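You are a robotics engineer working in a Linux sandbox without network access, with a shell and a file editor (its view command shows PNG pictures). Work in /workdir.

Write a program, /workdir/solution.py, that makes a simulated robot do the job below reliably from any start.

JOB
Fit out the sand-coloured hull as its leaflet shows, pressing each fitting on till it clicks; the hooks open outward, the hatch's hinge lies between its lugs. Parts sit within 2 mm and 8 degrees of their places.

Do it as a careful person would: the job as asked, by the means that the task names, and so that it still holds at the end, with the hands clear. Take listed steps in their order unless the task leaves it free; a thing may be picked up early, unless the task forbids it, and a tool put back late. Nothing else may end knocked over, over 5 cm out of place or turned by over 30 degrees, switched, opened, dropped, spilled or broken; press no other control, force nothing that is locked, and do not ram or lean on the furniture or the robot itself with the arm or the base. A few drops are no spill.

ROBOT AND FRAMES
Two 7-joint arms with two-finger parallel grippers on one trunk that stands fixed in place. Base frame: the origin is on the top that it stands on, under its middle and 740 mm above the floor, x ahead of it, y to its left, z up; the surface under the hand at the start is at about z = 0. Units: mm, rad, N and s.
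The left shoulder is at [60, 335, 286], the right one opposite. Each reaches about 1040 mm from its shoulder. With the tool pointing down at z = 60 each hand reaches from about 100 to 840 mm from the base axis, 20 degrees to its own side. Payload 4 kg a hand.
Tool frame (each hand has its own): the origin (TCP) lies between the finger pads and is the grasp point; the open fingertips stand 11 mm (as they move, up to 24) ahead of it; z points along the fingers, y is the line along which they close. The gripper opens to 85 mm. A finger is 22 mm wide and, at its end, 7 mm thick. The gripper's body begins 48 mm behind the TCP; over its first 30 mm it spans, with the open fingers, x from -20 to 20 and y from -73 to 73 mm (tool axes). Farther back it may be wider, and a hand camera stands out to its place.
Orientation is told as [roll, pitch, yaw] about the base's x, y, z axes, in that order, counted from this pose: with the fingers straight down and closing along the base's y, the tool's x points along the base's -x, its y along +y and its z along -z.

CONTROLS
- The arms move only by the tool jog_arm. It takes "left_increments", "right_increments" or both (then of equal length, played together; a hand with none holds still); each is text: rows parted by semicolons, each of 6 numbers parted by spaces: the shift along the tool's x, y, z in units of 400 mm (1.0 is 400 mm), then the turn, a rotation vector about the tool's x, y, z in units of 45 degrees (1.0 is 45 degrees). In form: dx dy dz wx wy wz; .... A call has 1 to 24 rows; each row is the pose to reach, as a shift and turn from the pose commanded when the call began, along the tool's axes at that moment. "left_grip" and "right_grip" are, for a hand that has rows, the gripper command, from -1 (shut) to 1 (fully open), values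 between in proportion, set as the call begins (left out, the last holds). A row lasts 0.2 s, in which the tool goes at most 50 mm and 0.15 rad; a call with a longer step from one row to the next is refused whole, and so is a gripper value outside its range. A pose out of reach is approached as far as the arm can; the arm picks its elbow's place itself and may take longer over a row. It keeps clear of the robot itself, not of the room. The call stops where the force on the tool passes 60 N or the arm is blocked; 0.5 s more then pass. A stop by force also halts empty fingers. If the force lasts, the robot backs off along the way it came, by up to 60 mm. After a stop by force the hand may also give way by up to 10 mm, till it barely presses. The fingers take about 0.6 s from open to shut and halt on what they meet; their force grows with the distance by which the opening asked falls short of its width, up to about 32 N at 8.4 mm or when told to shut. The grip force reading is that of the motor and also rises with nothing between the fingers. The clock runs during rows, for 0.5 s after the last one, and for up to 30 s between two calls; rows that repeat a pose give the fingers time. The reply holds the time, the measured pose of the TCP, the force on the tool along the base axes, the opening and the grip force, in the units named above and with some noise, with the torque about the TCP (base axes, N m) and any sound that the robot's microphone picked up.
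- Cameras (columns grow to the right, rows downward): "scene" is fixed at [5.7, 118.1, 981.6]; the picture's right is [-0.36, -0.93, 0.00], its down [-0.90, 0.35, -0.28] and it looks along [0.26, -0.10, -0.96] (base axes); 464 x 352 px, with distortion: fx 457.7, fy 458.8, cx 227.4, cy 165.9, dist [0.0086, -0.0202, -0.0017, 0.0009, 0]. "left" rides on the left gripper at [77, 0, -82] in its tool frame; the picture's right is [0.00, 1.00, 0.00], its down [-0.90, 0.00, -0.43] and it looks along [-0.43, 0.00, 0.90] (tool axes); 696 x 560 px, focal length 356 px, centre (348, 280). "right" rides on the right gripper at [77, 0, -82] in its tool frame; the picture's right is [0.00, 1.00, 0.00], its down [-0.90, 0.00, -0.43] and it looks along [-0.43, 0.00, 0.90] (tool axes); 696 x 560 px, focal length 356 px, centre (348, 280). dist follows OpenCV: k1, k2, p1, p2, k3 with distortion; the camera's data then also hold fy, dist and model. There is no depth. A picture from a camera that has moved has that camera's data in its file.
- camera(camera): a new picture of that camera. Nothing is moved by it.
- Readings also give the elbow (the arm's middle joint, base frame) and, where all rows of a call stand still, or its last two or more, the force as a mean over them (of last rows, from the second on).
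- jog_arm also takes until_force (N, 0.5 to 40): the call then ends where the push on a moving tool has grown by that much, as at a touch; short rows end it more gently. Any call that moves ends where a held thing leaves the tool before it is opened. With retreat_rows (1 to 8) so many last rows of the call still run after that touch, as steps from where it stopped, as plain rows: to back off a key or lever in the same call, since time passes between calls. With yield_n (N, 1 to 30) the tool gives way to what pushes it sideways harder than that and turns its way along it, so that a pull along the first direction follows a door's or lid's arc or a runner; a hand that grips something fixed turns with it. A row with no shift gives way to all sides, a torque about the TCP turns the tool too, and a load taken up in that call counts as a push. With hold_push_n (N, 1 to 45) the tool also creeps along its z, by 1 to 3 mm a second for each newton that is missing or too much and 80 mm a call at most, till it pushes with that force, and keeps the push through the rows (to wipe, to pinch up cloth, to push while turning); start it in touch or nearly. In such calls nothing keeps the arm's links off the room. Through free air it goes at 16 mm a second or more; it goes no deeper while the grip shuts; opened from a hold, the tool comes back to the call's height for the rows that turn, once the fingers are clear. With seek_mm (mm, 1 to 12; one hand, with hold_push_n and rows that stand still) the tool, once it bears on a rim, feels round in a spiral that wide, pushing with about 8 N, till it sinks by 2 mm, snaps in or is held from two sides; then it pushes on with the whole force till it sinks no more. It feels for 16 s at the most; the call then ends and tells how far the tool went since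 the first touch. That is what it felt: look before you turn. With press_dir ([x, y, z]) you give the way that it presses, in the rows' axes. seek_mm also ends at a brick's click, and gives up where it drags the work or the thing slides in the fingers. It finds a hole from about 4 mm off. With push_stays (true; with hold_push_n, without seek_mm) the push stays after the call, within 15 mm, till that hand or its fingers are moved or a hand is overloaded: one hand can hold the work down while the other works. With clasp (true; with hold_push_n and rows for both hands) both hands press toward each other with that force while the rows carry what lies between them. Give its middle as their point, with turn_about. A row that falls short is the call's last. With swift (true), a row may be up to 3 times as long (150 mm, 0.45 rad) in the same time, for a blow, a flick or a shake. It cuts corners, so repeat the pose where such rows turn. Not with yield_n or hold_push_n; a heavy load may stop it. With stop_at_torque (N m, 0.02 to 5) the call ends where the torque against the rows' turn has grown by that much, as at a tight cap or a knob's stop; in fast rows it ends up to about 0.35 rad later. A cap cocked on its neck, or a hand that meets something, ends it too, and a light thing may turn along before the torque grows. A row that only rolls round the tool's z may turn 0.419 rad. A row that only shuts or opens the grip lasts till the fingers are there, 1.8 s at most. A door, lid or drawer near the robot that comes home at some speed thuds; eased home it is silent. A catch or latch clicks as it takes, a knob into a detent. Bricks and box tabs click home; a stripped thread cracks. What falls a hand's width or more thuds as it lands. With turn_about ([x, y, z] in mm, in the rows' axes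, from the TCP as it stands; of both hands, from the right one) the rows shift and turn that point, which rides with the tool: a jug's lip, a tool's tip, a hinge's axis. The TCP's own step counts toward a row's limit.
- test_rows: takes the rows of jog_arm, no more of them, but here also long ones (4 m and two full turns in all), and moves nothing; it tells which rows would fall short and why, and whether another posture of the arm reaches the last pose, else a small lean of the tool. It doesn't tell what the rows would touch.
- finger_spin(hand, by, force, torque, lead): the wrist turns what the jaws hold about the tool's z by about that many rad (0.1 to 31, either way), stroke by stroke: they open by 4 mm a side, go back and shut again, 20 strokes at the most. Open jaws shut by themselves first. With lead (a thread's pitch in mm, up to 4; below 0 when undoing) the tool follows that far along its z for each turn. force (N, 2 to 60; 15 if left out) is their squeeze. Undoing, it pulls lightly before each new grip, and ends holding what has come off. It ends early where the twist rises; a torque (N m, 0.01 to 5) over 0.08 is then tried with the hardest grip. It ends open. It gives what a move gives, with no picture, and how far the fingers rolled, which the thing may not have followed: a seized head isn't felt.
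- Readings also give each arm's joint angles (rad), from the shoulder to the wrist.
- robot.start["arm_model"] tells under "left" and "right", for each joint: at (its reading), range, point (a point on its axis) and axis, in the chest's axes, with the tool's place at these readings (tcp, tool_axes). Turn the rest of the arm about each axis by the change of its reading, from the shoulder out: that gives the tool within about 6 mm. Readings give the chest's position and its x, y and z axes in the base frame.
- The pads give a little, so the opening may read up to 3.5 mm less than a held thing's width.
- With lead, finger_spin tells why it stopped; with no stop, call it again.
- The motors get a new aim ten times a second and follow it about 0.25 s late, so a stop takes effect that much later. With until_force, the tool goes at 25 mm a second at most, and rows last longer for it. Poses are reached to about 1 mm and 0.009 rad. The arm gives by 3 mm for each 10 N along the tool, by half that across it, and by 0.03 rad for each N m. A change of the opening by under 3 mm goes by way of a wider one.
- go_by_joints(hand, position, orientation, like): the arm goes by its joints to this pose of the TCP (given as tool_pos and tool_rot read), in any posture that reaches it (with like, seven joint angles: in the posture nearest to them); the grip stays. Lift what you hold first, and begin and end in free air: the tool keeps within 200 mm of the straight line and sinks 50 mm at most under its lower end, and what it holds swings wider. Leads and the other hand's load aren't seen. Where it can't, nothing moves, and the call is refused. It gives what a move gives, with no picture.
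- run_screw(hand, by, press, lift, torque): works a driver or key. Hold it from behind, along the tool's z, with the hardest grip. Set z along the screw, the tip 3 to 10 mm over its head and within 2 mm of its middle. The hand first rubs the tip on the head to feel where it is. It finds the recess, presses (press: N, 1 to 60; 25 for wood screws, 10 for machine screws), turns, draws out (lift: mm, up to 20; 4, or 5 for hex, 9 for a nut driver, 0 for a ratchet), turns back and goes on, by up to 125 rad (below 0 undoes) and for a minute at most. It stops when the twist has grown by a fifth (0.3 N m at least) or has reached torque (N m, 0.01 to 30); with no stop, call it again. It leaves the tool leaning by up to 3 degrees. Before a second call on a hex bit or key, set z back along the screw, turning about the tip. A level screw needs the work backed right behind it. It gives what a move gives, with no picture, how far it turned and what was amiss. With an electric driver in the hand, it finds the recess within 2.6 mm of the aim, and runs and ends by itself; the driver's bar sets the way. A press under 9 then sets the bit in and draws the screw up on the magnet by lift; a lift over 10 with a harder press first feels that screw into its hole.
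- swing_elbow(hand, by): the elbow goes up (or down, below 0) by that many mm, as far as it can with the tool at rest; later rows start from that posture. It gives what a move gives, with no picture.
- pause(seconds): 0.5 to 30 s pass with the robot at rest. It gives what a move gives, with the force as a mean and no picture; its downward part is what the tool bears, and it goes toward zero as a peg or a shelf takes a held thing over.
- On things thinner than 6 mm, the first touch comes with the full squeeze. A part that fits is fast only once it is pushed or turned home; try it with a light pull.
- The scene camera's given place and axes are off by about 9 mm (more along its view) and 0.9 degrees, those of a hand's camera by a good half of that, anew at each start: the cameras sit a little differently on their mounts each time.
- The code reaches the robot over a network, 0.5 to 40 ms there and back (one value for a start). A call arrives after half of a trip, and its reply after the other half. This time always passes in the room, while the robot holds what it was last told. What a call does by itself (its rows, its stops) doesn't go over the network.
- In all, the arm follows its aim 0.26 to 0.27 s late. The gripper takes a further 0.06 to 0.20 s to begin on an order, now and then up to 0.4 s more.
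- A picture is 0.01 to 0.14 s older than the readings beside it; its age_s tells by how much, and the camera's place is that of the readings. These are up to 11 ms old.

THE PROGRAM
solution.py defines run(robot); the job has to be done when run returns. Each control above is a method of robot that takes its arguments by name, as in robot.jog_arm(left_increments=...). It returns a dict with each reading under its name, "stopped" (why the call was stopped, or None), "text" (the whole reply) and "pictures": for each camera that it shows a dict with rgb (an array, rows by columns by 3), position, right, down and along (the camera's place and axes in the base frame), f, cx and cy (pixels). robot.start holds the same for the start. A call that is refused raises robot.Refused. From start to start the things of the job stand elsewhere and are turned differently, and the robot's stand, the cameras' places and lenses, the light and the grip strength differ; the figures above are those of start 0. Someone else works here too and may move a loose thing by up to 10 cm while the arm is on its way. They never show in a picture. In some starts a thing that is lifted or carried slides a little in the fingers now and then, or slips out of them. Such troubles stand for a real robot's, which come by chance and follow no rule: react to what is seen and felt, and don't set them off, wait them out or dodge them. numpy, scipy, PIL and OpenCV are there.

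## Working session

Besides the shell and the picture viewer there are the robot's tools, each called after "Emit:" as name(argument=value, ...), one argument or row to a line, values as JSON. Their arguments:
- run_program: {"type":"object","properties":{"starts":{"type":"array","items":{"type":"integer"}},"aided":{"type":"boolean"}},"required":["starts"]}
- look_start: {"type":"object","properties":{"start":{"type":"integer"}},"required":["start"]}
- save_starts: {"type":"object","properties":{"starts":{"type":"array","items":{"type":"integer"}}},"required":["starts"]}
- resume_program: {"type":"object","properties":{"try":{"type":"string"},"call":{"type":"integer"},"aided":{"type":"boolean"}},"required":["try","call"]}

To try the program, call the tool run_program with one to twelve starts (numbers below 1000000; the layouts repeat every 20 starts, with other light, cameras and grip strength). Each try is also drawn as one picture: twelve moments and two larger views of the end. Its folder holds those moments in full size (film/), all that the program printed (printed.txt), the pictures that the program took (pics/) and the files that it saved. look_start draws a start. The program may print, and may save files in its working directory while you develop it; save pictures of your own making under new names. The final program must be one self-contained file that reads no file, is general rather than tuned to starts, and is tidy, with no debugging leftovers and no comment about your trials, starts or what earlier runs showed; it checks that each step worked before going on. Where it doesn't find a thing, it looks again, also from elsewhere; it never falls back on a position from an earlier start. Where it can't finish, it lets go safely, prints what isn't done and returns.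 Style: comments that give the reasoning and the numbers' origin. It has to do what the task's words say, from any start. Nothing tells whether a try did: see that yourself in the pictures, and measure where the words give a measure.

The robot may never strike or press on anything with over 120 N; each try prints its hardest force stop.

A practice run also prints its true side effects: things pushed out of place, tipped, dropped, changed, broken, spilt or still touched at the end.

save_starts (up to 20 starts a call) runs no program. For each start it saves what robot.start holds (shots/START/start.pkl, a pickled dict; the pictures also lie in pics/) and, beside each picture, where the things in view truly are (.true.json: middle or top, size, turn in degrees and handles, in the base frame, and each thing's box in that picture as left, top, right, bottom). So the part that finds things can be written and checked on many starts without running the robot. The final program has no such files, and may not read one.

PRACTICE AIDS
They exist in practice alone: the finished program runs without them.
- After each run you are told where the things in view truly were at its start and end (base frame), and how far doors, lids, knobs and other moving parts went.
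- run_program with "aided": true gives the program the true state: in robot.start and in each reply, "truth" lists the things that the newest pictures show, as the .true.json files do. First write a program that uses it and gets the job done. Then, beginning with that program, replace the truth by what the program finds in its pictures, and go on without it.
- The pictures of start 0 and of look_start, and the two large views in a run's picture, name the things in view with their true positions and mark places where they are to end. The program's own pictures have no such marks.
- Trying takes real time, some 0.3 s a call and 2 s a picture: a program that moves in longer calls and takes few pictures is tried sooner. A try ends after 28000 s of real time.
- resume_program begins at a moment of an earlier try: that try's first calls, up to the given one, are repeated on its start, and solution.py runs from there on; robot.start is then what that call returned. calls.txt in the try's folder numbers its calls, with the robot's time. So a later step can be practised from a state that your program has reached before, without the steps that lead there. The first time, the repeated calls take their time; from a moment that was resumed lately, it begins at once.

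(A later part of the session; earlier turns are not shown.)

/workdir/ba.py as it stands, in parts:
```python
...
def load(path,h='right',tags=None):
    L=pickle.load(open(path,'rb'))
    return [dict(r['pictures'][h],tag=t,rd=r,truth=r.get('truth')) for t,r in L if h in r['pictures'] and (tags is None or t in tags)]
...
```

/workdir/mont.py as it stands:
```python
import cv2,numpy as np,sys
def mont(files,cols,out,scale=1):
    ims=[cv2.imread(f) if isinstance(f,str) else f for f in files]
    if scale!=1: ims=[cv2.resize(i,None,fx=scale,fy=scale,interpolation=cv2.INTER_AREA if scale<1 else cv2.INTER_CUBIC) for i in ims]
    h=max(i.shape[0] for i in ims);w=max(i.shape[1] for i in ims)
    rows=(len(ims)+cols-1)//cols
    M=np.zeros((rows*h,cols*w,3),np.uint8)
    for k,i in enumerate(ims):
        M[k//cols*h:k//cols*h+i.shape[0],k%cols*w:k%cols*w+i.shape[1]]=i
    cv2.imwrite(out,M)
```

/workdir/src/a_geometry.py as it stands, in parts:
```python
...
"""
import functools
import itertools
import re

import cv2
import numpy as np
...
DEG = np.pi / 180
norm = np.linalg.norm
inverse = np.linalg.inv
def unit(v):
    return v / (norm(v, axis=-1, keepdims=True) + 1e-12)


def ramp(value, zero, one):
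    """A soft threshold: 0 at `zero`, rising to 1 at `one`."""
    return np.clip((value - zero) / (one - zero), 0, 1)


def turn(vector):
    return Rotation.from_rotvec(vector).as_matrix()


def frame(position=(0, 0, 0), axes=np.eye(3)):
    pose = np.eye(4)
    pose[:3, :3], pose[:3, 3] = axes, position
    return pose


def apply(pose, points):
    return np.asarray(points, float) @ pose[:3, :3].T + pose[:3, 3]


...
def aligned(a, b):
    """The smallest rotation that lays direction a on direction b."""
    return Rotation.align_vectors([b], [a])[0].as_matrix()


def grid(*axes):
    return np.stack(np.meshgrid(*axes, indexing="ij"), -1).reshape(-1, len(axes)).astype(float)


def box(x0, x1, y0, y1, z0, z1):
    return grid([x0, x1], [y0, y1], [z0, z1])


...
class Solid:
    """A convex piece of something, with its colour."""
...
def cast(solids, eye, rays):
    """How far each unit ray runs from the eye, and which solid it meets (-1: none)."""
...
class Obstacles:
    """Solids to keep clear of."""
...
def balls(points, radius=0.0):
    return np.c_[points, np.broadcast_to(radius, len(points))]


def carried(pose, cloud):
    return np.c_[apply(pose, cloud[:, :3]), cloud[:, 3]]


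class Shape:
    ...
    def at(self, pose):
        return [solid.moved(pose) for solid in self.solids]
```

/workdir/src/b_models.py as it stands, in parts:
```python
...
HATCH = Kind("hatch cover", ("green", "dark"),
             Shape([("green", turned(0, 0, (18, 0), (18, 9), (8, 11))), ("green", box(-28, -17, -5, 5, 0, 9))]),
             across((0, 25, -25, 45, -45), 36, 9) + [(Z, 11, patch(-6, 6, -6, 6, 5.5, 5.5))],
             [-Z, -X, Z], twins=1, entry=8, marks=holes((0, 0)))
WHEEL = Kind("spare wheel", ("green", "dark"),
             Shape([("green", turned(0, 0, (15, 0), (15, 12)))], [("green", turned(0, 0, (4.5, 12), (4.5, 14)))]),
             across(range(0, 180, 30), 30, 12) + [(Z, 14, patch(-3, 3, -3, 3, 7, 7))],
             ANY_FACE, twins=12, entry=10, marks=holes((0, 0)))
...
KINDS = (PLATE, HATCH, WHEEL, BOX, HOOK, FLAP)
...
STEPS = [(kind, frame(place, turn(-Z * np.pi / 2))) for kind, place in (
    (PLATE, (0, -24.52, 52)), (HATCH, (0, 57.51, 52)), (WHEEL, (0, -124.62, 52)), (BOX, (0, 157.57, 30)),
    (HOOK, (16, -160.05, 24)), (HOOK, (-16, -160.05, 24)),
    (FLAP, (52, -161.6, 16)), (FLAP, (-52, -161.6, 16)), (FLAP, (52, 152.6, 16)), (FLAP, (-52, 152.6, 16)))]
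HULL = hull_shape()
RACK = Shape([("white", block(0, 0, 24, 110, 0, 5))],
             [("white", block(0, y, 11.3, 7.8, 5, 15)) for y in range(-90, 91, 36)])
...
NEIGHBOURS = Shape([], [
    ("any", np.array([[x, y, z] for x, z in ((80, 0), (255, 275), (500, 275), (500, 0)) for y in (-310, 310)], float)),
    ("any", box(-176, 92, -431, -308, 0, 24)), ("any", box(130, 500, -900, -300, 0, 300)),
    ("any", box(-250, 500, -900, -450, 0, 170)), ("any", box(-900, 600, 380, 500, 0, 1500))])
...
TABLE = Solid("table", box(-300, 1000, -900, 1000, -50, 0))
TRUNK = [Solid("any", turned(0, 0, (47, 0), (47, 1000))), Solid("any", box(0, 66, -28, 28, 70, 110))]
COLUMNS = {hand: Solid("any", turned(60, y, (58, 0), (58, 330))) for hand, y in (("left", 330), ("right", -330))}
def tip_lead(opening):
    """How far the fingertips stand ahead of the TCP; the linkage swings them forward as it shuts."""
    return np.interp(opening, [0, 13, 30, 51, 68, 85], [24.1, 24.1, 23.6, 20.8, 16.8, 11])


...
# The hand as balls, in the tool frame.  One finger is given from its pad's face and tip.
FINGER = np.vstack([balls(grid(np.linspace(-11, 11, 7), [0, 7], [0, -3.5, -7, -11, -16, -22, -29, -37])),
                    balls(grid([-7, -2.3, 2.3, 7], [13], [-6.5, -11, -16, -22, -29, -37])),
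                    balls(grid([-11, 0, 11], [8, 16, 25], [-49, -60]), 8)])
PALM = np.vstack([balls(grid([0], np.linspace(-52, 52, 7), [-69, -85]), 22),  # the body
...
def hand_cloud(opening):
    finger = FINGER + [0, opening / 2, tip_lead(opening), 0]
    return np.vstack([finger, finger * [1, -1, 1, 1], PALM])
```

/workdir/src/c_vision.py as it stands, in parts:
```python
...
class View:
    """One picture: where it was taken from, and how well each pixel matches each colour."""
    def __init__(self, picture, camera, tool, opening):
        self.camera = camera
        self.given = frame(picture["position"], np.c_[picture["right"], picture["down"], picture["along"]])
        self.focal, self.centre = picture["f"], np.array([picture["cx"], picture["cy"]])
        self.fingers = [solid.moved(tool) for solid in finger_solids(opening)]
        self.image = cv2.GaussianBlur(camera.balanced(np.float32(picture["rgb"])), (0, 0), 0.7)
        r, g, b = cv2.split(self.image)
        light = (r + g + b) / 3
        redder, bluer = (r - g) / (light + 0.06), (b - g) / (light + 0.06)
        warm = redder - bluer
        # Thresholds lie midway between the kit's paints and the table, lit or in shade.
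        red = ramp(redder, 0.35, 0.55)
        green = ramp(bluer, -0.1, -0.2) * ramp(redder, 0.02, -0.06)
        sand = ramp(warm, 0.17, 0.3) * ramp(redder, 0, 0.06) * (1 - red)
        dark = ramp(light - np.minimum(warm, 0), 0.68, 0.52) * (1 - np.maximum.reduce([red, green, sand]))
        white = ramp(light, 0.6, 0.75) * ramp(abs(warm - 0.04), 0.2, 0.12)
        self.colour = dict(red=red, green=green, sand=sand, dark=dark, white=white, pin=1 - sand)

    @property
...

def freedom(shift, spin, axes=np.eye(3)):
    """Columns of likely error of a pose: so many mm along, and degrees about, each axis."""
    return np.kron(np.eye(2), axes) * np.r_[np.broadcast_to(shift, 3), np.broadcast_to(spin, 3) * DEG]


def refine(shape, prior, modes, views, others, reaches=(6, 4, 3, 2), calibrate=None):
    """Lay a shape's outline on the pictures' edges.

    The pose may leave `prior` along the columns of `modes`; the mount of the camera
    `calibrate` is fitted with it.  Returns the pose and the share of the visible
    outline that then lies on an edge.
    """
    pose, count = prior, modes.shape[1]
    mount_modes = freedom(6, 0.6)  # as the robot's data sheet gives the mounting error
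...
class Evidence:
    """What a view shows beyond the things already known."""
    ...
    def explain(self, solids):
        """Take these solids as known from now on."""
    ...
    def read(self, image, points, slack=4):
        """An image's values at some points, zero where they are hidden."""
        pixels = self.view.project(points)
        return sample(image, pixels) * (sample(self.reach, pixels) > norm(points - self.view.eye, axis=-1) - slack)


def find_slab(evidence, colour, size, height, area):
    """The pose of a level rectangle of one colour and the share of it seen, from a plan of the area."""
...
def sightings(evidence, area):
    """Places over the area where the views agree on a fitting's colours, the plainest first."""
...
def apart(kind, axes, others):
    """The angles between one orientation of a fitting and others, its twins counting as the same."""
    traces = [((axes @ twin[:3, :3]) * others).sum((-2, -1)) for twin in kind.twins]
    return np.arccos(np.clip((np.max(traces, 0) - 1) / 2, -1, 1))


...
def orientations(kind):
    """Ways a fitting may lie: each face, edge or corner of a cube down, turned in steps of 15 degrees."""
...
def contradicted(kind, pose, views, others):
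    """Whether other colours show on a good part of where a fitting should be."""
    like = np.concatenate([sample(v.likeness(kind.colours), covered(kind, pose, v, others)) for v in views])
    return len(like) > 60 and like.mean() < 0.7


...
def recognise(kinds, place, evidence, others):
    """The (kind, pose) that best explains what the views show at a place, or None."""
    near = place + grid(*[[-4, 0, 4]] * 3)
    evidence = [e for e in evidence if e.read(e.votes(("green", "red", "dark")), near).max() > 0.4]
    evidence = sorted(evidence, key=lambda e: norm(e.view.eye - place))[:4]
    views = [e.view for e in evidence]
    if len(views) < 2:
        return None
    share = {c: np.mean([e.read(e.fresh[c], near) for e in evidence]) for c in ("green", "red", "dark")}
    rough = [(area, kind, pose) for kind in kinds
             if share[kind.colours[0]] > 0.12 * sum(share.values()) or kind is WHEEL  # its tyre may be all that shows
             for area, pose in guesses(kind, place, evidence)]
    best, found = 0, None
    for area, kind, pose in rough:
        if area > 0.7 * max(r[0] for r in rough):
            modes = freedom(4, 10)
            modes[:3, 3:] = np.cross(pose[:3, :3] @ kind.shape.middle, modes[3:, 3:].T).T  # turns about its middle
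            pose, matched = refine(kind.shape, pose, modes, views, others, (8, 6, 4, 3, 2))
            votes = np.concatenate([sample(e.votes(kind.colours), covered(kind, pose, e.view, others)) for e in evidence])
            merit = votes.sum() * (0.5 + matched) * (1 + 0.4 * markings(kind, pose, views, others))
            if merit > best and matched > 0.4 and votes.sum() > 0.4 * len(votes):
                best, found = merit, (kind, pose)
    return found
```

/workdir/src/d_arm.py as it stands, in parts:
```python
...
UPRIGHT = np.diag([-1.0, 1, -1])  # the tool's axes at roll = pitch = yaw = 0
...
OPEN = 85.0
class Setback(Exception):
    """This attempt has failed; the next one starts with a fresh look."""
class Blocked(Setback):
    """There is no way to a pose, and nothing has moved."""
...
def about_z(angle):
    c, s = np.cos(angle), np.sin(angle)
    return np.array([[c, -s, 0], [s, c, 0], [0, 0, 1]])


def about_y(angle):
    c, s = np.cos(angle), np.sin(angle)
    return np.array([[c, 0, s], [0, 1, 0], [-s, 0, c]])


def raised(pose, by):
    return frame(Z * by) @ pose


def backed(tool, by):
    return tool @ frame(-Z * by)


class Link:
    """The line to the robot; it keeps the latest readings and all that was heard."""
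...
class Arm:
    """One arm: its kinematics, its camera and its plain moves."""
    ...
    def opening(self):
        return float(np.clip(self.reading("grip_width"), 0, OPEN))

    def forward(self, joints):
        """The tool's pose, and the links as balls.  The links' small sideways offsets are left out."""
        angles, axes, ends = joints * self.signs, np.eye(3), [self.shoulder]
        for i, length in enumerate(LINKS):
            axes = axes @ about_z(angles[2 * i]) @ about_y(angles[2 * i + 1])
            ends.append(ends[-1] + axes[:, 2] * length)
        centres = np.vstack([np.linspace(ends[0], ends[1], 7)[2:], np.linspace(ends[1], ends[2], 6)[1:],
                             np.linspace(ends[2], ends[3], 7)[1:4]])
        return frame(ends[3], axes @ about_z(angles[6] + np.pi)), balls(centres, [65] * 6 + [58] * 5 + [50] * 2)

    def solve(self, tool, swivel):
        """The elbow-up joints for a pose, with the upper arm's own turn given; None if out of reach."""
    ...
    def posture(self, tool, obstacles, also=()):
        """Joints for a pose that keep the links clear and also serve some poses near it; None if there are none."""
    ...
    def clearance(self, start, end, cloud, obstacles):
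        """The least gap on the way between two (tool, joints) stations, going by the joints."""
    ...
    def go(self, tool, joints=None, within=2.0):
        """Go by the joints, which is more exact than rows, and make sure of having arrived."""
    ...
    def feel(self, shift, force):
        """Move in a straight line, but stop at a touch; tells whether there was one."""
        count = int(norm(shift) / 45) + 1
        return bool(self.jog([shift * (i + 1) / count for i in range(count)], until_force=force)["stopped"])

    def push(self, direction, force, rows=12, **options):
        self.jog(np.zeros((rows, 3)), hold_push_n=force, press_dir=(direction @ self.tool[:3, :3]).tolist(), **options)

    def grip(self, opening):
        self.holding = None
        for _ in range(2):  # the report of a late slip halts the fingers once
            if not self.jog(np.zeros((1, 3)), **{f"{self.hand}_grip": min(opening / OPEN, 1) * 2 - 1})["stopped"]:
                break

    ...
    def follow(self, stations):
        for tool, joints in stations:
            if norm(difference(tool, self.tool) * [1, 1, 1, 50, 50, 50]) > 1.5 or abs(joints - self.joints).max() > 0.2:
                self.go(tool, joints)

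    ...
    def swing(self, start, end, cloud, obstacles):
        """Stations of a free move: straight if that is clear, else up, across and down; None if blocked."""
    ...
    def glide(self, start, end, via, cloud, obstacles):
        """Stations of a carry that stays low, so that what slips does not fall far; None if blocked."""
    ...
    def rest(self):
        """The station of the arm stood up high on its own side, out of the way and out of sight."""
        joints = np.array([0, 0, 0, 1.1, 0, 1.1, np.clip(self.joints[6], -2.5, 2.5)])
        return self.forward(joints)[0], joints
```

```bash
cd /workdir/src && python3 - <<'E'
s=open('c_vision.py').read()
a=s.index('def freedom(');b=s.index('def refine(')
s=s[:a]+'''def freedom(shift, spin, axes=np.eye(3), pivot=np.zeros(3)):
    """A pose's likely errors as columns: mm along, and degrees about, axes through a pivot beside its origin."""
    modes = np.kron(np.eye(2), axes) * np.r_[np.broadcast_to(shift, 3), np.broadcast_to(spin, 3) * DEG]
    modes[:3, 3:] = np.cross(pivot, modes[3:, 3:].T).T
    return modes


'''+s[b:]
s=s.replace('''            modes = freedom(4, 10)
            modes[:3, 3:] = np.cross(pose[:3, :3] @ kind.shape.middle, modes[3:, 3:].T).T  # turns about its middle
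''','''            modes = freedom(4, 10, pivot=pose[:3, :3] @ kind.shape.middle)
''')
open('c_vision.py','w').write(s)
s=open('d_arm.py').read()
s=s.replace("np.linspace(ends[0], ends[1], 7)[2:]","np.linspace(ends[0], ends[1], 7)[3:]").replace("[65] * 6 + [58] * 5 + [50] * 2","[62] * 5 + [56] * 5 + [50] * 2")
open('d_arm.py','w').write(s)
s=open('b_models.py').read()
s=s.replace("""FINGER = np.vstack([balls(grid(np.linspace(-11, 11, 7), [0, 7], [0, -3.5, -7, -11, -16, -22, -29, -37])),
""","""FINGER = np.vstack([balls(grid(np.linspace(-11, 11, 7), [0, 7], [0, -3.5, -7, -11, -16, -22, -29, -37])),
                    balls(grid(np.linspace(-11, 11, 7), [3.5], [0])),
""")
open('b_models.py','w').write(s)
s=open('a_geometry.py').read()
s=s.replace("import re\n","import re\nfrom dataclasses import dataclass\n")
open('a_geometry.py','w').write(s)
E
cat > e_plan.py <<'E'
# --------------------------------------------------------------------- grasps

FINGER_GAP = 1.2  # the least room at the fingers: what the pictures and the arm may be off together
STEEPEST = 58 * DEG  # leaning farther, the gripper's body comes down to the table
APPROACH = 30  # from this far back the hand goes in a straight line


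@functools.cache
def grasps(kind):
    """Every way to hold a fitting: the tool's poses in its frame, the widths, and how poor each hold is."""
    poses, widths, costs = [], [], []
    offset, depth = grid(np.arange(-15, 16, 3), np.arange(3, 36, 1.25)).T
    for rank, (closing, width, points) in enumerate(kind.pinches):
        middle = points.mean(0)
        points, spots = points - middle, kind.shape.spots - middle
        proud = spots[abs(spots @ closing) > width / 2 + 0.7]  # the pads must not meet these first
        for angle in np.arange(0, 360, 10) * DEG:
            along = turn(closing * angle) @ (-Z if abs(closing[2]) < 0.5 else X)
            side = np.cross(closing, along)
            tip = (points @ along).min() + depth

            def between(some, margin):
                return (abs(some @ side - offset[:, None]) < 11 + margin) & (some @ along < tip[:, None] + margin)

            held = between(points, 0)
            area = held.sum(1)
            centre = held @ points / np.maximum(area, 1)[:, None] + middle
            lever = abs(np.cross(centre, closing)[:, 2])
            # Best is a large patch, in the middle of the pads and in line with the push; a square
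            # centimetre is plenty.  The first pinch is the one the camera sees the fitting best in.
            cost = (-np.log(np.clip(area, 1, 100) / min(len(points), 100)) + 0.03 * lever + 0.02 * abs(offset)
                    + 0.01 * depth + 0.4 * (rank > 0 and kind is not WHEEL))
            for i in np.flatnonzero((area >= 12) & ~between(proud, 2).any(1) & (tip - (spots @ along).min() < 55)):
                origin = middle + side * offset[i] + along * (tip[i] - tip_lead(width))
                poses += [frame(origin, np.c_[s * side, s * closing, along]) for s in (1, -1)]
                widths += [width] * 2
                costs += [cost[i]] * 2
    return np.array(poses), np.array(widths), np.array(costs)


def leaning(tools, widths):
    """A cost for each tool pose that grows with its lean; infinite if the fingers would meet the table."""
    x, y, z, height = tools[:, 2].T
    tilt = np.arccos(np.clip(-z, -1, 1))
    lowest = height + z * tip_lead(widths) - 11 * abs(x) - (widths / 2 + 7) * abs(y)
    return np.where((tilt < STEEPEST) & (lowest > FINGER_GAP), (tilt / (50 * DEG)) ** 2 + abs(y), np.inf)


def room(tool, width, spares, obstacles):
    """(spare opening, least gap) for the hand to come in, shut and leave again; None if it does not fit."""
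    shut = obstacles.gap(carried(tool, hand_cloud(width)), 5)
    options = []
    for spare in spares:
        gap = shut
        for back in (0, 6, 15, APPROACH):
            if gap >= FINGER_GAP:
                gap = obstacles.gap(carried(backed(tool, back), hand_cloud(width + spare)), gap)
        if gap >= FINGER_GAP:
            options.append((min(gap, spare / 2), spare, gap))
    return max(options)[1:] if options else None


@dataclass
class Goal:
    """Where a fitting may be taken: any of several poses that share one cost."""
    cost: float
    poses: list
    seat: bool = False


@dataclass
class Stop:
    """One end of a transfer: the fitting's pose, the arm's joints and the fingers' spare opening."""
    pose: np.ndarray
    joints: np.ndarray
    spare: float
    cost: float


@dataclass
class Transfer:
    arm: Arm
    grasp: np.ndarray
    width: float
    pick: Stop
    place: Stop
    seat: bool


def reach(arm, pose, grasp, width, spares, obstacles):
    """The Stop at which an arm holds a fitting that stands at `pose`, or None."""
    tool = pose @ grasp
    if arm.solve(tool, 0) is None and arm.solve(tool, 0.7) is None and arm.solve(tool, -0.7) is None:
        return None
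    fit = room(tool, width, spares, obstacles)
    joints = fit and arm.posture(tool, obstacles, also=(backed(tool, APPROACH), raised(tool, APPROACH)))
    if joints is None:
        return None
    return Stop(pose, joints, fit[0], 0.07 * (5 - min(fit[1], fit[0] / 2)) + 0.2 * abs(joints[2]))


def release(arm, goal, grasp, width, obstacles):
    """The best Stop among a goal's poses for a given grasp, or None."""
    def awkward(pose):
        # With the fingers closing along the arm's reach, the wrist can lean either way for the next grasp.
        outward = unit((pose[:3, 3] - arm.shoulder) * [1, 1, 0])
        return 0 if goal.seat else round(1 - abs((pose @ grasp)[:3, 1] @ outward), 1)

    stops = (reach(arm, pose, grasp, width, (8, 4), obstacles) for pose in sorted(goal.poses, key=awkward))
    return next((stop for stop in stops if stop), None)


def plan(kind, pose, goals, arms, jitter):
    """The cheapest Transfer of a fitting to one of the goals, or None.

    arms: (arm, cost of using it, its obstacles).  jitter varies the choice after a setback.
    """
    poses, widths, costs = grasps(kind)
    costs = costs + 0.5 * leaning(pose @ poses, widths) + jitter(len(costs))
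    table = np.array([costs + goal.cost + leaning(goal.poses[0] @ poses, widths) for goal in goals])
    picks, best, found = {}, np.inf, None
    for flat in np.argsort(table, axis=None)[:min(np.isfinite(table).sum(), 20000)]:
        g, i = np.unravel_index(flat, table.shape)
        if table[g, i] > best - 0.05:
            break
        for arm, extra, obstacles in arms:
            if table[g, i] + extra < best:
                if (arm, i) not in picks:
                    picks[arm, i] = reach(arm, pose, poses[i], widths[i], (14, 7), obstacles)
                pick = picks[arm, i]
                place = pick and release(arm, goals[g], poses[i], widths[i], obstacles)
                if place:
                    cost = table[g, i] + extra + pick.cost + place.cost + 0.02 * abs(pick.joints - place.joints).max()
                    if cost < best:
                        best, found = cost, Transfer(arm, poses[i], widths[i], pick, place, goals[g].seat)
    return found


E
cat > f_job.py <<'E'
# -------------------------------------------------------------------- the job

EYE = np.array([77.0, 0, -82])  # a hand camera's place in its tool frame
SIGHT = about_y(-17 * DEG) @ Z  # the middle of that part of its picture which the fingers leave free
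ATTEMPTS = 14  # for one step; turning a fitting over takes three of them


@dataclass(eq=False)
class Thing:
    """A fitting that is not yet known to be fast on the hull."""
    kind: Kind
    pose: np.ndarray

    @property
    def middle(self):
        return apply(self.pose, self.kind.shape.middle)


def around(place, by):
    return (place[0] - by, place[0] + by), (place[1] - by, place[1] + by)


def within(place, area):
    return all(low < value < high for value, (low, high) in zip(place, area))


class Job:
    def __init__(self, robot):
        self.link = Link(robot)
        self.arms = [Arm(self.link, "left"), Arm(self.link, "right")]  # the one at work comes first
        self.hull = self.rack = None
        self.loose, self.fitted = [], {}  # fitted: step's number -> (kind, seat)
        self.carrying = None  # (kind, its pose in the tool frame)
        self.last_seen = None  # where a fitting was when it went missing
        self.setbacks = 0
        self.random = np.random.default_rng(0)

    # ---- what stands where

    def solids(self, without=None):
        """All that is known to be there; `without` is a Thing, HULL or RACK."""
        solids = TRUNK + list(COLUMNS.values())
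        if self.hull is not None:
            solids += NEIGHBOURS.at(self.hull) + (HULL.at(self.hull) if without is not HULL else [])
            solids += [s for kind, seat in self.fitted.values() for s in kind.shape.at(self.hull @ seat)]
        if self.rack is not None and without is not RACK:
            solids += RACK.at(self.rack)
        return solids + [s for thing in self.loose if thing is not without for s in thing.kind.shape.at(thing.pose)]

    def obstacles(self, arm, without=None):
        other, = (a for a in self.arms if a is not arm)
        cloud = np.vstack([other.forward(other.joints)[1], balls([other.tool[:3, 3]], 60), balls([apply(other.tool, -90 * Z)], 90)])
        cubes = [Solid("any", box(-r, r, -r, r, -r, r) + centre) for *centre, r in cloud]
        return Obstacles(self.solids(without) + cubes + [TABLE])

    @property
    def bench(self):
        """The part of the table where fittings may lie: from the robot to the leaflet, from the other kit to the wall."""
        x, y = self.hull[:2, 3]
        return (0, x + 130), (y - 450, y + 380)

    # ---- getting about

    def cloud(self, arm):
        cloud = hand_cloud(arm.opening)
        if arm.holding:
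            kind, held = self.carrying
            cloud = np.vstack([cloud, carried(held, kind.cloud)])
        return cloud

    def travel(self, arm, tool, joints, via=()):
        start, end = (arm.tool, arm.joints), (tool, joints)
        cloud, obstacles = self.cloud(arm), self.obstacles(arm)
        way = arm.holding and arm.glide(start, end, via, cloud, obstacles) or arm.swing(start, end, cloud, obstacles)
        if not way:
            legs = arm.swing(start, arm.rest(), cloud, obstacles), arm.swing(arm.rest(), end, cloud, obstacles)
            if not all(legs):
                raise Blocked("no free way there")
            way = legs[0] + legs[1]
        arm.follow(way)

    def stow(self, arm):
        try:
            self.travel(arm, *arm.rest())
        except Blocked:  # too near something for the bounds used here: straight up is free
            if arm.tool[2, 3] < 250:
                arm.feel(Z * (250 - arm.tool[2, 3]), 10)
            arm.go(*arm.rest())

    def use(self, arm):
        """Let this arm work, with the other one out of its way."""
        if arm is not self.arms[0]:
            self.stow(self.arms[0])
            self.arms.reverse()
        if not arm.camera.calibrated:
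            self.calibrate(arm)

    # ---- looking

    def vantage(self, arm, target, distance, azimuth, taken):
        """(tool, joints) from which the camera sees a target, unlike the eyes already `taken`; or None."""
        obstacles, cloud = self.obstacles(arm), hand_cloud(OPEN)
        options = grid([1, 1.25, 1.55], [0, 25, -25, 50, -50, 90, -90, 135, -135, 180], [30, 18, 42], [0, 40, -40, 90, -90, 180])
        for far, swerve, slant, spin in sorted(options, key=lambda o: 150 * o[0] + abs(o[1]) + 2 * abs(o[2] - 30) + 0.2 * abs(o[3])):
            outward = about_z(azimuth + swerve * DEG) @ about_y(slant * DEG) @ Z
            if any(unit(eye - target) @ outward > np.cos(24 * DEG) for eye in taken):
                continue
            axes = about_z(azimuth + (swerve + spin + 180) * DEG) @ UPRIGHT
            axes = aligned(axes @ SIGHT, -outward) @ axes
            eye = target + outward * distance * far
            tool = frame(eye - axes @ EYE, axes)
            joints = arm.posture(tool, obstacles)
            if (joints is not None and obstacles.gap(carried(tool, cloud)) > 20
                    and cast(obstacles.solids, eye, -outward[None])[0][0] > distance * far - 45):
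                return tool, joints
        return None

    def look(self, arm, target, distance, azimuths):
        """Views of a target from about these azimuths (degrees), as many as the arm can get."""
        if arm.opening < OPEN - 5:
            arm.grip(OPEN)
        views = []
        for azimuth in azimuths:
            station = self.vantage(arm, np.array(target, float), distance, azimuth * DEG, [v.eye for v in views])
            if station:
                with contextlib.suppress(Blocked):
                    self.travel(arm, *station)
                    views.append(arm.view())
        return views

    def look_round(self, target, distance, count=3):
        """Views from all round; other ones after each setback, and by the other arm if need be."""
        azimuths = 60 + 47 * self.setbacks % 120 + np.arange(count) * 360 / count
        for arm in list(self.arms):
            self.use(arm)
            facing = np.arctan2(*arm.tool[1::-1, 0]) / DEG
            order = 1 if abs((facing % 360) - azimuths[0]) < abs((facing % 360) - azimuths[-1]) else -1
            views = self.look(arm, target, distance, azimuths[::order])
            if len(views) >= 2:
                return views
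        raise Setback("no view of the place")

    def find_hull(self):
        """The hull's rough pose, from the pictures at hand or else from new ones."""
        pictures = self.link.readings["pictures"]
        views = [View(pictures[a.hand], a.camera, a.tool, a.opening) for a in self.arms if a.hand in pictures]
        for target in ([400, 50, 0], [400, 250, 0], [300, -150, 0], None):
            evidence = [Evidence(view, []) for view in views]
            pose, seen = find_slab(evidence, "sand", (85, 265), 51, ((150, 650), (-350, 450)))
            if seen > 0.6:
                self.hull = pose
                return
            if target:
                self.stow(self.arms[1])
                views += self.look(self.arms[0], target, 480, [180])
        raise Setback("the hull is not to be seen")

    def calibrate(self, arm):
        """Fit a camera's mounting error and the hull's pose together, from views all round the hull."""
        first = not any(a.camera.calibrated for a in self.arms)
        for distance in (210, 260):
            views = [view for y, azimuths in ((-130, (-90, -170)), (0, (180,)), (130, (170, 90)), (-60, (70,)))
                     for view in self.look(arm, apply(self.hull, [0, y, 45]), distance, azimuths)]
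            modes = freedom((8, 8, 0.5), (0.1, 0.1, 3)) if first else freedom((1, 1, 0.2), (0.05, 0.05, 0.3))
            fits = []
            for yaw in (0, np.pi)[:1 + first]:  # seen roughly, its two ends are alike
                arm.camera.mount = np.eye(4)
                pose, matched = refine(HULL, self.hull @ frame(axes=about_z(yaw)), modes, views, [],
                                       (20, 14, 9, 6, 4, 3, 2, 2), arm.camera)
                fits.append((matched, yaw, pose, arm.camera.mount))
            matched, _, pose, arm.camera.mount = max(fits)
            if matched > 0.5 and len(views) >= 3:
                self.hull, arm.camera.calibrated = pose, True
                return
        raise Setback(f"the {arm.hand} camera could not be matched to the hull")

    def track_hull(self, views, extra=()):
        """The hull has about a millimetre of play in its cradle, so every view of it is used."""
        others = self.solids(HULL)[len(TRUNK):] + list(extra)
        pose, matched = refine(HULL, self.hull, freedom((0.7, 0.7, 0), (0, 0, 0.25)), views, others, (4, 3, 2))
        if matched > 0.4:
            self.hull = pose

    def track_rack(self, views, evidence):
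        slide = freedom((3, 3, 0), (0, 0, 2))
        if self.rack is not None:
            plate = apply(self.rack, grid([-18, 18], np.linspace(-100, 100, 11), [5]))
            if sum(e.read(e.view.colour["white"] - e.view.colour["table"], plate).sum() for e in evidence) < -5:
                self.rack = None
        if self.rack is None:
            pose, seen = find_slab(evidence, "white", (48, 220), 4, self.bench)
            self.rack = pose if seen > 0.45 else None
        if self.rack is not None:
            self.rack = refine(RACK, self.rack, slide, views, self.solids(RACK), (8, 5, 3))[0]

    def study(self, views, area):
        """Bring all that is known up to date with these views; fittings within the area are found anew."""
        self.track_hull(views)
        self.loose = [thing for thing in self.loose if not contradicted(thing.kind, thing.pose, views, self.solids(thing))]
        before = [thing for thing in self.loose if within(thing.middle, area)]
        self.loose = [thing for thing in self.loose if thing not in before]
        evidence = [Evidence(view, self.solids(RACK)) for view in views]
        self.track_rack(views, evidence)
        for e in evidence:
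            e.explain(RACK.at(self.rack) if self.rack is not None else [])
        kinds = [kind for kind in KINDS if self.needed(kind)]
        for place in sightings(evidence, area):
            found = recognise(kinds, place, evidence, self.solids())
            if found:
                self.loose.append(Thing(*found))
                for e in evidence:
                    e.explain(found[0].shape.at(found[1]))
        # What was there before, and is neither found nor seen to be gone, is taken to be there still.
        self.loose += [old for old in before if all(norm(old.middle - new.middle) > 12 for new in self.loose)]

    def needed(self, kind):
        return sum(k is kind and number not in self.fitted for number, (k, _) in enumerate(STEPS))

    def missing(self, kind):
        return self.needed(kind) - sum(thing.kind is kind for thing in self.loose)

    def survey(self):
        """Look over the whole bench, in two rows of overlapping views."""
        arm, ((x0, x1), (y0, y1)) = self.arms[0], self.bench
        rows = np.linspace(y1 - 130, y0 + 190, 4)
        views = []
        for x, azimuth, ys in ((x0 + 0.65 * (x1 - x0), 180, rows), (x0 + 0.3 * (x1 - x0), 0, rows[::-1])):
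            for y in ys:
                views += self.look(arm, [x, y, 0], 340, [azimuth + 40 * (self.setbacks % 3)])
        self.study(views, self.bench)

    def search(self, kind):
        """Look for a missing fitting: where it was last, then all over, then closely round the hull."""
        if self.last_seen is not None:
            place, self.last_seen = self.last_seen * [1, 1, 0] + 15 * Z, None
            self.study(self.look_round(place, 240), around(place, 130))
        if self.missing(kind) > 0:
            self.survey()
        for x, y in grid([-60, 60], [-150, 0, 150]):
            if self.missing(kind) > 0:
                place = apply(self.hull, [x, y, 35])
                self.study(self.look_round(place, 200), around(place, 90))

    def inspect(self, kind, seat):
        """Choose a fitting of this kind and look at it closely."""
        if self.missing(kind) > 0 and (self.last_seen is not None or self.missing(kind) == self.needed(kind)):
            self.search(kind)
        place = (self.hull @ seat)[:3, 3]
        things = [thing for thing in self.loose if thing.kind is kind]
        if not things:
            raise Setback("it is not to be found")
        # The nearest first, which also clears away any that has fallen by the seat.
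        thing = min(things, key=lambda t: norm(t.middle - place) + 40 * self.setbacks * self.random.random())
        self.last_seen = thing.middle
        self.study(self.look_round(thing.middle, 180), around(thing.middle, 24))
        things = [t for t in self.loose if t.kind is kind and norm(t.middle - thing.middle) < 30]
        if not things:
            raise Setback("it is no longer where it was")
        self.last_seen = None
        return min(things, key=lambda t: norm(t.middle - thing.middle))

    # ---- handling

    def stands(self, thing):
        """Goals on free patches of the table; the nearer to upright the fitting comes to stand, the cheaper."""
        kind = thing.kind
        spots = grid(np.arange(120, 400, 15), np.arange(-240, 400, 15), [3])
        free = np.min([solid.distance(spots) for solid in self.solids(thing)], 0)
        stretch = np.max([abs(norm(spots[:, :2] - arm.shoulder[:2], axis=1) - 450) for arm in self.arms], 0)
        merit = np.minimum(free, 110) - 0.5 * np.maximum(stretch - 130, 0) - 0.08 * norm(spots - thing.middle, axis=1)
        merit[free < kind.shape.radius + 10] = -np.inf
        chosen = []
        while len(chosen) < 3 and merit.max() > -np.inf:
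            chosen.append(spots[merit.argmax()] * [1, 1, 0])
            merit[norm(spots - chosen[-1], axis=1) < 70] = -np.inf
        goals = []
        for down in kind.stands:
            axes = aligned(down, -Z)
            lying = frame(-axes @ kind.shape.middle * [1, 1, 0] + Z * (kind.shape.corners @ down).max(), axes)
            poses = [frame(spot, about_z(yaw)) @ lying for spot in chosen for yaw in np.arange(12) * 30 * DEG]
            goals += [Goal(6 + 3 * down[2], poses)] if poses else []
        return goals

    def detour(self, start, end):
        """Corners of a way that is short, and shortest over the hull, where a fall would be worst."""
        a, b = apply(inverse(self.hull), [start, end])[:, :2]
        corners = [(-120, 230 * np.sign(a[1])), (-120, b[1]), (-120, 230 * np.sign(b[1])), (b[0], 230 * np.sign(b[1]))]

        def toll(way):
            legs = [np.linspace(p, q, 40) for p, q in itertools.pairwise([a, *way, b])]
            return sum(norm(leg[-1] - leg[0]) * (1 + 3 * (abs(leg) < [100, 210]).all(1).mean()) + 15 for leg in legs)

        best = min((way for count in range(4) for way in itertools.combinations(corners, count)), key=toll)
        return [apply(self.hull, [*corner, 0]) + (end - apply(self.hull, [*b, 0])) for corner in best]

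    def pick(self, thing, transfer):
        arm, kind, grasp = transfer.arm, thing.kind, transfer.grasp
        self.use(arm)
        self.travel(arm, backed(thing.pose @ grasp, APPROACH), transfer.pick.joints)
        arm.grip(transfer.width + transfer.pick.spare)
        # It may have been moved meanwhile.
        view, others = arm.view(), self.solids(thing)
        self.loose.remove(thing)
        self.last_seen = thing.middle
        if contradicted(kind, thing.pose, [view], others):
            raise Setback("it is no longer where it was")
        pose = refine(kind.shape, thing.pose, freedom((0.5, 0.5, 0.1), (0.2, 0.2, 1)), [view], others, (4, 3, 2))[0]
        if arm.feel(backed(pose @ grasp, 2.5)[:3, 3] - arm.tool[:3, 3], 4):
            raise Setback("the fingers met something on the way down")
        arm.go(pose @ grasp, within=0.6)
        arm.grip(0)
        if abs(arm.opening - transfer.width) > 3.5:  # the pads' give
            arm.grip(transfer.width + transfer.pick.spare)
            raise Setback("the fingers did not close on it")
        arm.holding, self.carrying = arm.opening, (kind, inverse(grasp))
        arm.go(raised(arm.tool, 18))
        self.measure(arm)

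    def measure(self, arm):
        """Find how the fitting lies in the fingers, where it may have slid or tipped."""
        kind, held = self.carrying
        view, tool = arm.view(), arm.tool
        pose, axes = tool @ held, tool[:3, :3]
        pads = apply(tool, Z * (tip_lead(arm.opening) - 6)) - pose[:3, 3]
        # The pads centre and square it; it can slide, mostly downward, and turn between them.
        modes = np.c_[freedom((0.7, 0.2, 0.7), (0.5, 4, 0.5), axes, pads), np.r_[3 * np.cross(axes[:, 1], np.cross(Z, axes[:, 1])), 0, 0, 0],
                      np.r_[0, 0, 0, pose[:3, 2] * 2 * DEG * (kind is HATCH)]]
        for wide, reaches in ((1, (9, 6, 4, 3, 2)), (4, (24, 16, 10, 6, 4, 3, 2))):
            found, matched = refine(kind.shape, pose, modes * wide, [view], self.solids(), reaches)
            if not contradicted(kind, found, [view], self.solids()):
                break
        else:
            raise Setback("it lies askew in the fingers")
        self.carrying = kind, inverse(tool) @ found
        self.track_hull([view], kind.shape.at(found))

    def carry(self, arm, pose, joints, height):
        """Take the fitting to some height above a pose."""
        tool = raised(pose, height) @ inverse(self.carrying[1])
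        self.travel(arm, *(arm.station(tool, joints) or (tool, joints)), self.detour(arm.tool[:3, 3], tool[:3, 3]))
        self.measure(arm)

    def let_go(self, arm, spare):
        """Open, draw back, and note where the fitting was left."""
        kind, held = self.carrying
        thing = Thing(kind, arm.tool @ held)
        arm.grip(arm.opening + spare)
        self.loose.append(thing)
        self.last_seen = None
        arm.go(backed(arm.tool, APPROACH))
        return thing

    def set_down(self, arm, stop):
        self.carry(arm, stop.pose, stop.joints, 12)
        arm.go(raised(stop.pose, 2.5) @ inverse(self.carrying[1]))
        arm.feel(-Z * 6, 1.5)
        self.let_go(arm, stop.spare)

    def clicked(self, since):
        """Whether the last sound since then was a click, and not that of one coming loose again."""
        return self.link.sounds[since:][-1:] in (["snap"], ["click"])

    def insert(self, arm, stop):
        """Press the fitting on with the fingers that hold it, and leave it there."""
        kind, seat = self.carrying[0], inverse(self.hull) @ stop.pose
        self.carry(arm, stop.pose, stop.joints, kind.entry + 9)
        since = len(self.link.sounds)

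        def proud():
            return (arm.tool @ self.carrying[1] - self.hull @ seat)[2, 3]

        for feel_round in (False, False, True, True):
            arm.go(raised(self.hull @ seat, kind.entry + 1.5) @ inverse(self.carrying[1]), within=0.35)
            arm.push(-Z, 6)
            if not self.clicked(since) and proud() < kind.entry - 4:  # it has entered, and is only tight
                arm.push(-Z, 14)
            elif not self.clicked(since) and feel_round:
                arm.push(-Z, 10, rows=2, seek_mm=3)
            if self.clicked(since) or proud() < 2:
                return self.let_go(arm, stop.spare)
            arm.go(raised(arm.tool, kind.entry + 6 - proud()))
            self.measure(arm)
        raise Setback("it does not go on")

    def press(self, thing):
        """Press with the shut fingertips on a fitting that is on its place but has not clicked."""
        top = apply(thing.pose, thing.kind.shape.corners[:, 2].max() * Z)
        for arm, yaw in itertools.product(list(self.arms), (0, 180, 90, 270)):
            tool = frame(top + Z * (tip_lead(0) + 4), about_z(yaw * DEG) @ UPRIGHT)
            obstacles = self.obstacles(arm, thing)
            joints = arm.posture(tool, obstacles, [raised(tool, APPROACH)])
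            if joints is not None and obstacles.gap(carried(raised(tool, -8), hand_cloud(0))) > FINGER_GAP:
                self.use(arm)
                self.travel(arm, raised(tool, APPROACH), joints)
                arm.grip(0)
                arm.go(tool)
                arm.push(-Z, 12)
                arm.go(raised(tool, APPROACH))
                return
        raise Blocked("the fingers cannot get at its top")

    def offset(self, thing, seat):
        """How far a fitting is from a seat: sideways, upward, and the angle."""
        seat = self.hull @ seat
        shift = thing.pose[:3, 3] - seat[:3, 3]
        angle = apart(thing.kind, seat[:3, :3], thing.pose[:3, :3])
        return norm(shift[:2]), shift[2], np.arccos(min(thing.pose[2, 2], 1)) if thing.kind is WHEEL else angle

    def sits(self, thing, seat, views):
        """Whether the views show a fitting on its seat, within the job's 2 mm and 8 degrees."""
        kind, others = thing.kind, self.solids(thing)
        modes = freedom((0.7, 0.7, 2), (2, 2, 2 * (kind is not WHEEL)))
        thing.pose = refine(kind.shape, self.hull @ seat, modes, views, others)[0]
        sideways, upward, angle = self.offset(thing, seat)
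        return np.hypot(sideways, upward) < 2 and angle < 8 * DEG and not contradicted(kind, thing.pose, views, others)

    def attempt(self, kind, seat):
        """One round of looking and acting; tells whether the fitting is now fast on its seat."""
        thing = self.inspect(kind, seat)
        sideways, upward, angle = self.offset(thing, seat)
        since = len(self.link.sounds)
        if not (sideways < 1.5 and upward < kind.entry - 2 and angle < 8 * DEG and self.setbacks % 2 == 0):
            goals = [Goal(0, [self.hull @ seat @ twin], seat=True) for twin in kind.twins] + self.stands(thing)
            arms = [(arm, 0.8 * i, self.obstacles(arm, thing)) for i, arm in enumerate(self.arms)]
            transfer = plan(kind, thing.pose, goals, arms, lambda n: 0.15 * self.setbacks * self.random.random(n))
            if transfer is None:
                raise Blocked("the fingers cannot get at it")
            self.pick(thing, transfer)
            if not transfer.seat:
                self.set_down(transfer.arm, transfer.place)
                return False
            thing = self.insert(transfer.arm, transfer.place)
        if not self.clicked(since):
            self.press(thing)
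        views = self.look_round(thing.middle, 190, count=2)
        self.track_hull(views)
        if not self.sits(thing, seat, views):
            raise Setback("it does not sit on its place")
        if not self.clicked(since):
            raise Setback("it has not clicked")
        self.loose.remove(thing)
        return True

    def recover(self):
        """After a setback: set down what is still held, and get the hand into free air."""
        arm = self.arms[0]
        if self.carrying and self.last_seen is not None:
            self.last_seen = (arm.tool @ self.carrying[1])[:3, 3]
        with contextlib.suppress(Setback):
            if arm.holding:
                kind, held = self.carrying
                arm.feel(Z * 15, 8)
                obstacles = self.obstacles(arm)
                goals = [goal for goal in self.stands(Thing(kind, arm.tool @ held))
                         if leaning((goal.poses[0] @ inverse(held))[None], arm.opening)[0] < np.inf]
                stop = next(filter(None, (release(arm, goal, inverse(held), arm.opening, obstacles) for goal in goals)), None)
                if stop:
                    self.set_down(arm, stop)
        with contextlib.suppress(Setback):
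            if arm.holding:  # no better place was reached: down to whatever is below
                arm.feel(-Z * arm.tool[2, 3], 2)
                self.let_go(arm, 8)
        self.carrying = None
        if self.obstacles(arm).gap(carried(arm.tool, hand_cloud(OPEN)), 25) < 20:
            arm.feel(Z * 45, 8)

    def fit(self, number):
        """Do one step of the leaflet."""
        self.setbacks, reason = 0, "it could not be brought upright"
        for _ in range(ATTEMPTS):
            try:
                if self.attempt(*STEPS[number]):
                    self.fitted[number] = STEPS[number]
                    self.carrying = None
                    return
            except Setback as setback:
                self.setbacks, reason = self.setbacks + 1, setback
                self.recover()
        raise Setback(f"{STEPS[number][0].name}: {reason}")

    def check(self):
        """Look at the fitted hull once more, and take back into the work whatever has left its seat."""
        views = [view for y in (-130, 0, 130) for view in self.look_round(apply(self.hull, [0, y, 50]), 220, count=2)]
        self.track_hull(views)
        for number, (kind, seat) in list(self.fitted.items()):
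            del self.fitted[number]
            thing = Thing(kind, self.hull @ seat)
            if self.sits(thing, seat, views):
                self.fitted[number] = kind, seat
            else:
                self.loose.append(thing)

    def work(self):
        self.find_hull()
        for arm in self.arms[::-1]:
            self.stow(arm)
        self.use(self.arms[0])
        self.survey()
        for _ in range(3):
            for number in range(len(STEPS)):
                if number not in self.fitted:
                    self.fit(number)
            self.check()
            if len(self.fitted) == len(STEPS):
                break


def run(robot):
    job = Job(robot)
    try:
        job.work()
    except Setback as setback:
        print(f"Stopped: {setback}.")
    with contextlib.suppress(Setback):
        job.recover()
        job.stow(job.arms[0])
    left = [kind.name for number, (kind, _) in enumerate(STEPS) if number not in job.fitted]
    print("Not fitted: " + ", ".join(left) + "." if left else "All ten fittings have clicked on and sit in their places.")
E
sed -i 's/^import functools/import contextlib\nimport functools/' a_geometry.py
python3 - <<'E'
s=open('/workdir/src/c_vision.py').read()
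s=s.replace("""        self.colour = dict(red=red, green=green, sand=sand, dark=dark, white=white, pin=1 - sand)
""","""        table = ramp(warm, -0.14, -0.2) * ramp(light, 0.45, 0.6)
        self.colour = dict(red=red, green=green, sand=sand, dark=dark, white=white, table=table, pin=1 - sand)
""")
open('/workdir/src/c_vision.py','w').write(s)
E
cd /workdir && cat > build.sh <<'E'
#!/bin/bash
# build.sh [harness files...]: concatenates the program (and dev harness) into solution.py
cat src/[a-f]_*.py > prog.py
cat prog.py "$@" > solution.py
E
chmod +x build.sh && ./build.sh && cat > t3.py <<'E'
import pickle,time,json
from prog import *
from mont import mont
class Fake:
    Refused=KeyError
    def __init__(s,st): s.start=st
np.set_printoptions(suppress=True,precision=2,linewidth=170)
for n in range(20):
    st=pickle.load(open(f'shots/{n}/start.pkl','rb'));J=Job(Fake(st));t=time.time()
    views=[View(st['pictures'][a.hand],a.camera,a.tool,a.opening) for a in J.arms]
    pose,seen=find_slab([Evidence(v,[]) for v in views],'sand',(85,265),51,((150,650),(-350,450)));J.hull=pose
    T=json.load(open(f'shots/{n}/pics/000_right.true.json'))['things'];H=[x for x in T if 'sand' in x['name']][0]['centre']
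    o=[]
    for a in J.arms[::-1]:
        ob=J.obstacles(a);w=a.swing((a.tool,a.joints),a.rest(),J.cloud(a),ob);o.append((w and len(w),round(a.clearance((a.tool,a.joints),a.rest(),J.cloud(a),ob))))
        J.link.readings[a.hand+'_joint angles']=a.rest()[1];J.link.readings[a.hand+'_tool_pos']=a.rest()[0][:3,3]
    print(n,(pose[:2,3]-H[:2]),round(np.degrees(np.arctan2(pose[1,0],pose[0,0]))),round(seen,2),o,round(time.time()-t,1))
a=J.arms[0]
for k in range(5):
    q=np.random.uniform(-1,1,7)*[1,.5,1,.5,1,.5,3]+[0,.6,0,1.5,0,1,0];print(q-a.solve(a.forward(q)[0],q[2]))
for k in KINDS:
    t=time.time();print(k.name,len(grasps(k)[0]),len(orientations(k)),round(time.time()-t,1))
E
python3 t3.py
```

```text
0 [2. 2.] 0 1.03 [(1, 25), (1, 25)] 0.6
1 [-1.  0.] 0 1.02 [(1, 25), (None, -1)] 0.5
2 [-4.  0.] 0 0.97 [(1, 25), (1, 25)] 0.5
3 [-4.  2.] -3 0.97 [(None, -9), (None, 0)] 0.5
4 [-1.  8.] 0 0.94 [(1, 25), (None, 0)] 0.5
5 [2. 2.] 0 1.0 [(1, 25), (None, -1)] 0.5
6 [8. 5.] 0 0.98 [(1, 25), (None, 11)] 0.6
7 [-1. -4.] -3 0.91 [(1, 25), (None, 0)] 0.5
8 [11.  5.] 3 0.99 [(1, 25), (None, 1)] 0.4
9 [-1.  8.] 3 0.92 [(1, 25), (1, 25)] 0.5
10 [-1.  0.] 0 1.04 [(1, 25), (1, 25)] 0.5
11 [-1. -1.] 0 0.99 [(None, -25), (None, -1)] 0.4
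12 [-1. -7.] 3 0.85 [(1, 25), (None, -10)] 0.4
13 [ 2. -2.] 0 1.04 [(1, 25), (None, -3)] 0.5
14 [ 2. -1.] 0 1.02 [(1, 25), (None, 0)] 0.5
15 [2. 2.] 0 1.0 [(1, 25), (None, 0)] 0.5
16 [0. 5.] 0 1.01 [(1, 25), (None, 0)] 0.6
17 [-1. -4.] 0 1.03 [(1, 25), (1, 25)] 0.6
18 [-1. -1.] -3 0.91 [(1, 25), (None, -26)] 0.5
19 [2. 2.] -3 1.0 [(1, 25), (None, 0)] 0.5
[-0.  0. -0.  0.  0. -0.  0.]
[ 0. -0.  0.  0.  0.  0.  0.]
[ 0. -0. -0.  0.  0. -0.  0.]
[0. 0. 0. 0. 0. 0. 0.]
[-0.  0. -0. -0.  0.  0.  0.]
armour plate 57536 312 1.8
hatch cover 75694 624 2.0
spare wheel 119240 148 3.2
stowage box 61640 312 1.8
tow hook 25972 624 0.8
mud flap 58352 312 1.6
```

```bash
cd /workdir && cat > t3.py <<'E'
import pickle,time,json
from prog import *
class Fake:
    Refused=KeyError
    def __init__(s,st): s.start=st
np.set_printoptions(suppress=True,precision=2,linewidth=170)
for n in range(20):
    st=pickle.load(open(f'shots/{n}/start.pkl','rb'));J=Job(Fake(st));t=time.time()
    T=json.load(open(f'shots/{n}/pics/000_right.true.json'))['things'];H=[x for x in T if 'sand' in x['name']][0]['centre'];J.hull=frame((*H[:2],0))
    o=[]
    for a in J.arms[::-1]:
        ob=J.obstacles(a);res={}
        for name,S in (('trunk',TRUNK),('leaf',NEIGHBOURS.at(J.hull)[:1]),('wall',NEIGHBOURS.at(J.hull)[4:]),('other',ob.solids[-15:-1])):
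            O=Obstacles(S);m=[]
            for t in np.linspace(0,1,40):
                tool,l=a.forward(a.joints+t*(a.rest()[1]-a.joints));m.append(min(O.gap(carried(tool,J.cloud(a)),99),O.gap(l,99)))
            if min(m)<25: res[name]=(round(min(m)),int(np.argmin(m)))
        o.append(res);q=a.joints
        J.link.readings[a.hand+'_joint angles']=a.rest()[1];J.link.readings[a.hand+'_tool_pos']=a.rest()[0][:3,3]
    print(n,o,q)
E
python3 t3.py
```

```text
0 [{}, {}] [ 0.04  0.03 -0.17  1.69  0.01  1.42  2.94]
1 [{}, {'wall': (-2, 1)}] [-0.31 -0.04  0.    1.69  0.    1.49 -2.83]
2 [{}, {}] [-0.95 -0.23 -0.59  2.01 -0.13  1.33 -2.73]
3 [{'other': (-11, 1)}, {'trunk': (18, 12), 'wall': (-9, 32)}] [-2.26 -0.79 -1.27  1.77 -0.74  1.63 -2.1 ]
4 [{}, {'wall': (-24, 24)}] [-1.78 -0.51 -1.01  2.13 -0.44  1.33 -2.2 ]
5 [{}, {'wall': (-21, 12)}] [-1.06 -0.28 -0.61  1.93 -0.16  1.45 -2.65]
6 [{}, {'trunk': (22, 0), 'wall': (5, 29)}] [-1.17 -0.55 -0.68  2.05 -0.33  1.53 -2.56]
7 [{}, {'wall': (-10, 24)}] [-1.61 -0.42 -1.    1.99 -0.35  1.4  -2.43]
8 [{}, {'wall': (-4, 2)}] [ 0.3   0.09  0.47  1.8  -0.04  1.26 -2.96]
9 [{}, {}] [ 0.29 -0.22  0.02  2.13  0.    1.23  2.86]
10 [{}, {}] [ 0.04  0.27  0.57  1.57 -0.15  1.35 -2.6 ]
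11 [{'other': (-8, 0)}, {'trunk': (18, 12), 'wall': (-21, 31)}] [-2.3  -0.8  -1.14  1.67 -0.73  1.81 -2.03]
12 [{}, {'wall': (-16, 13)}] [-1.05 -0.27 -0.62  1.9  -0.16  1.46 -2.68]
13 [{}, {'wall': (-2, 0)}] [ 0.36  0.21  0.93  1.58 -0.17  1.44 -2.56]
14 [{}, {'wall': (-10, 25)}] [-1.55 -0.4  -0.94  1.82 -0.32  1.56 -2.49]
15 [{}, {'wall': (-14, 23)}] [-1.59 -0.42 -0.97  2.   -0.35  1.4  -2.41]
16 [{}, {'trunk': (5, 0), 'wall': (-17, 25)}] [-1.19 -0.59 -0.52  2.04 -0.28  1.63 -2.41]
17 [{}, {}] [ 0.07  0.01 -0.09  1.74  0.    1.4   2.98]
18 [{}, {'trunk': (-9, 0), 'wall': (-17, 26)}] [-1.25 -0.62 -0.56  2.13 -0.32  1.55 -2.36]
19 [{}, {'wall': (-8, 5)}] [ 0.79  0.12  1.04  1.81 -0.11  1.26 -2.86]
```

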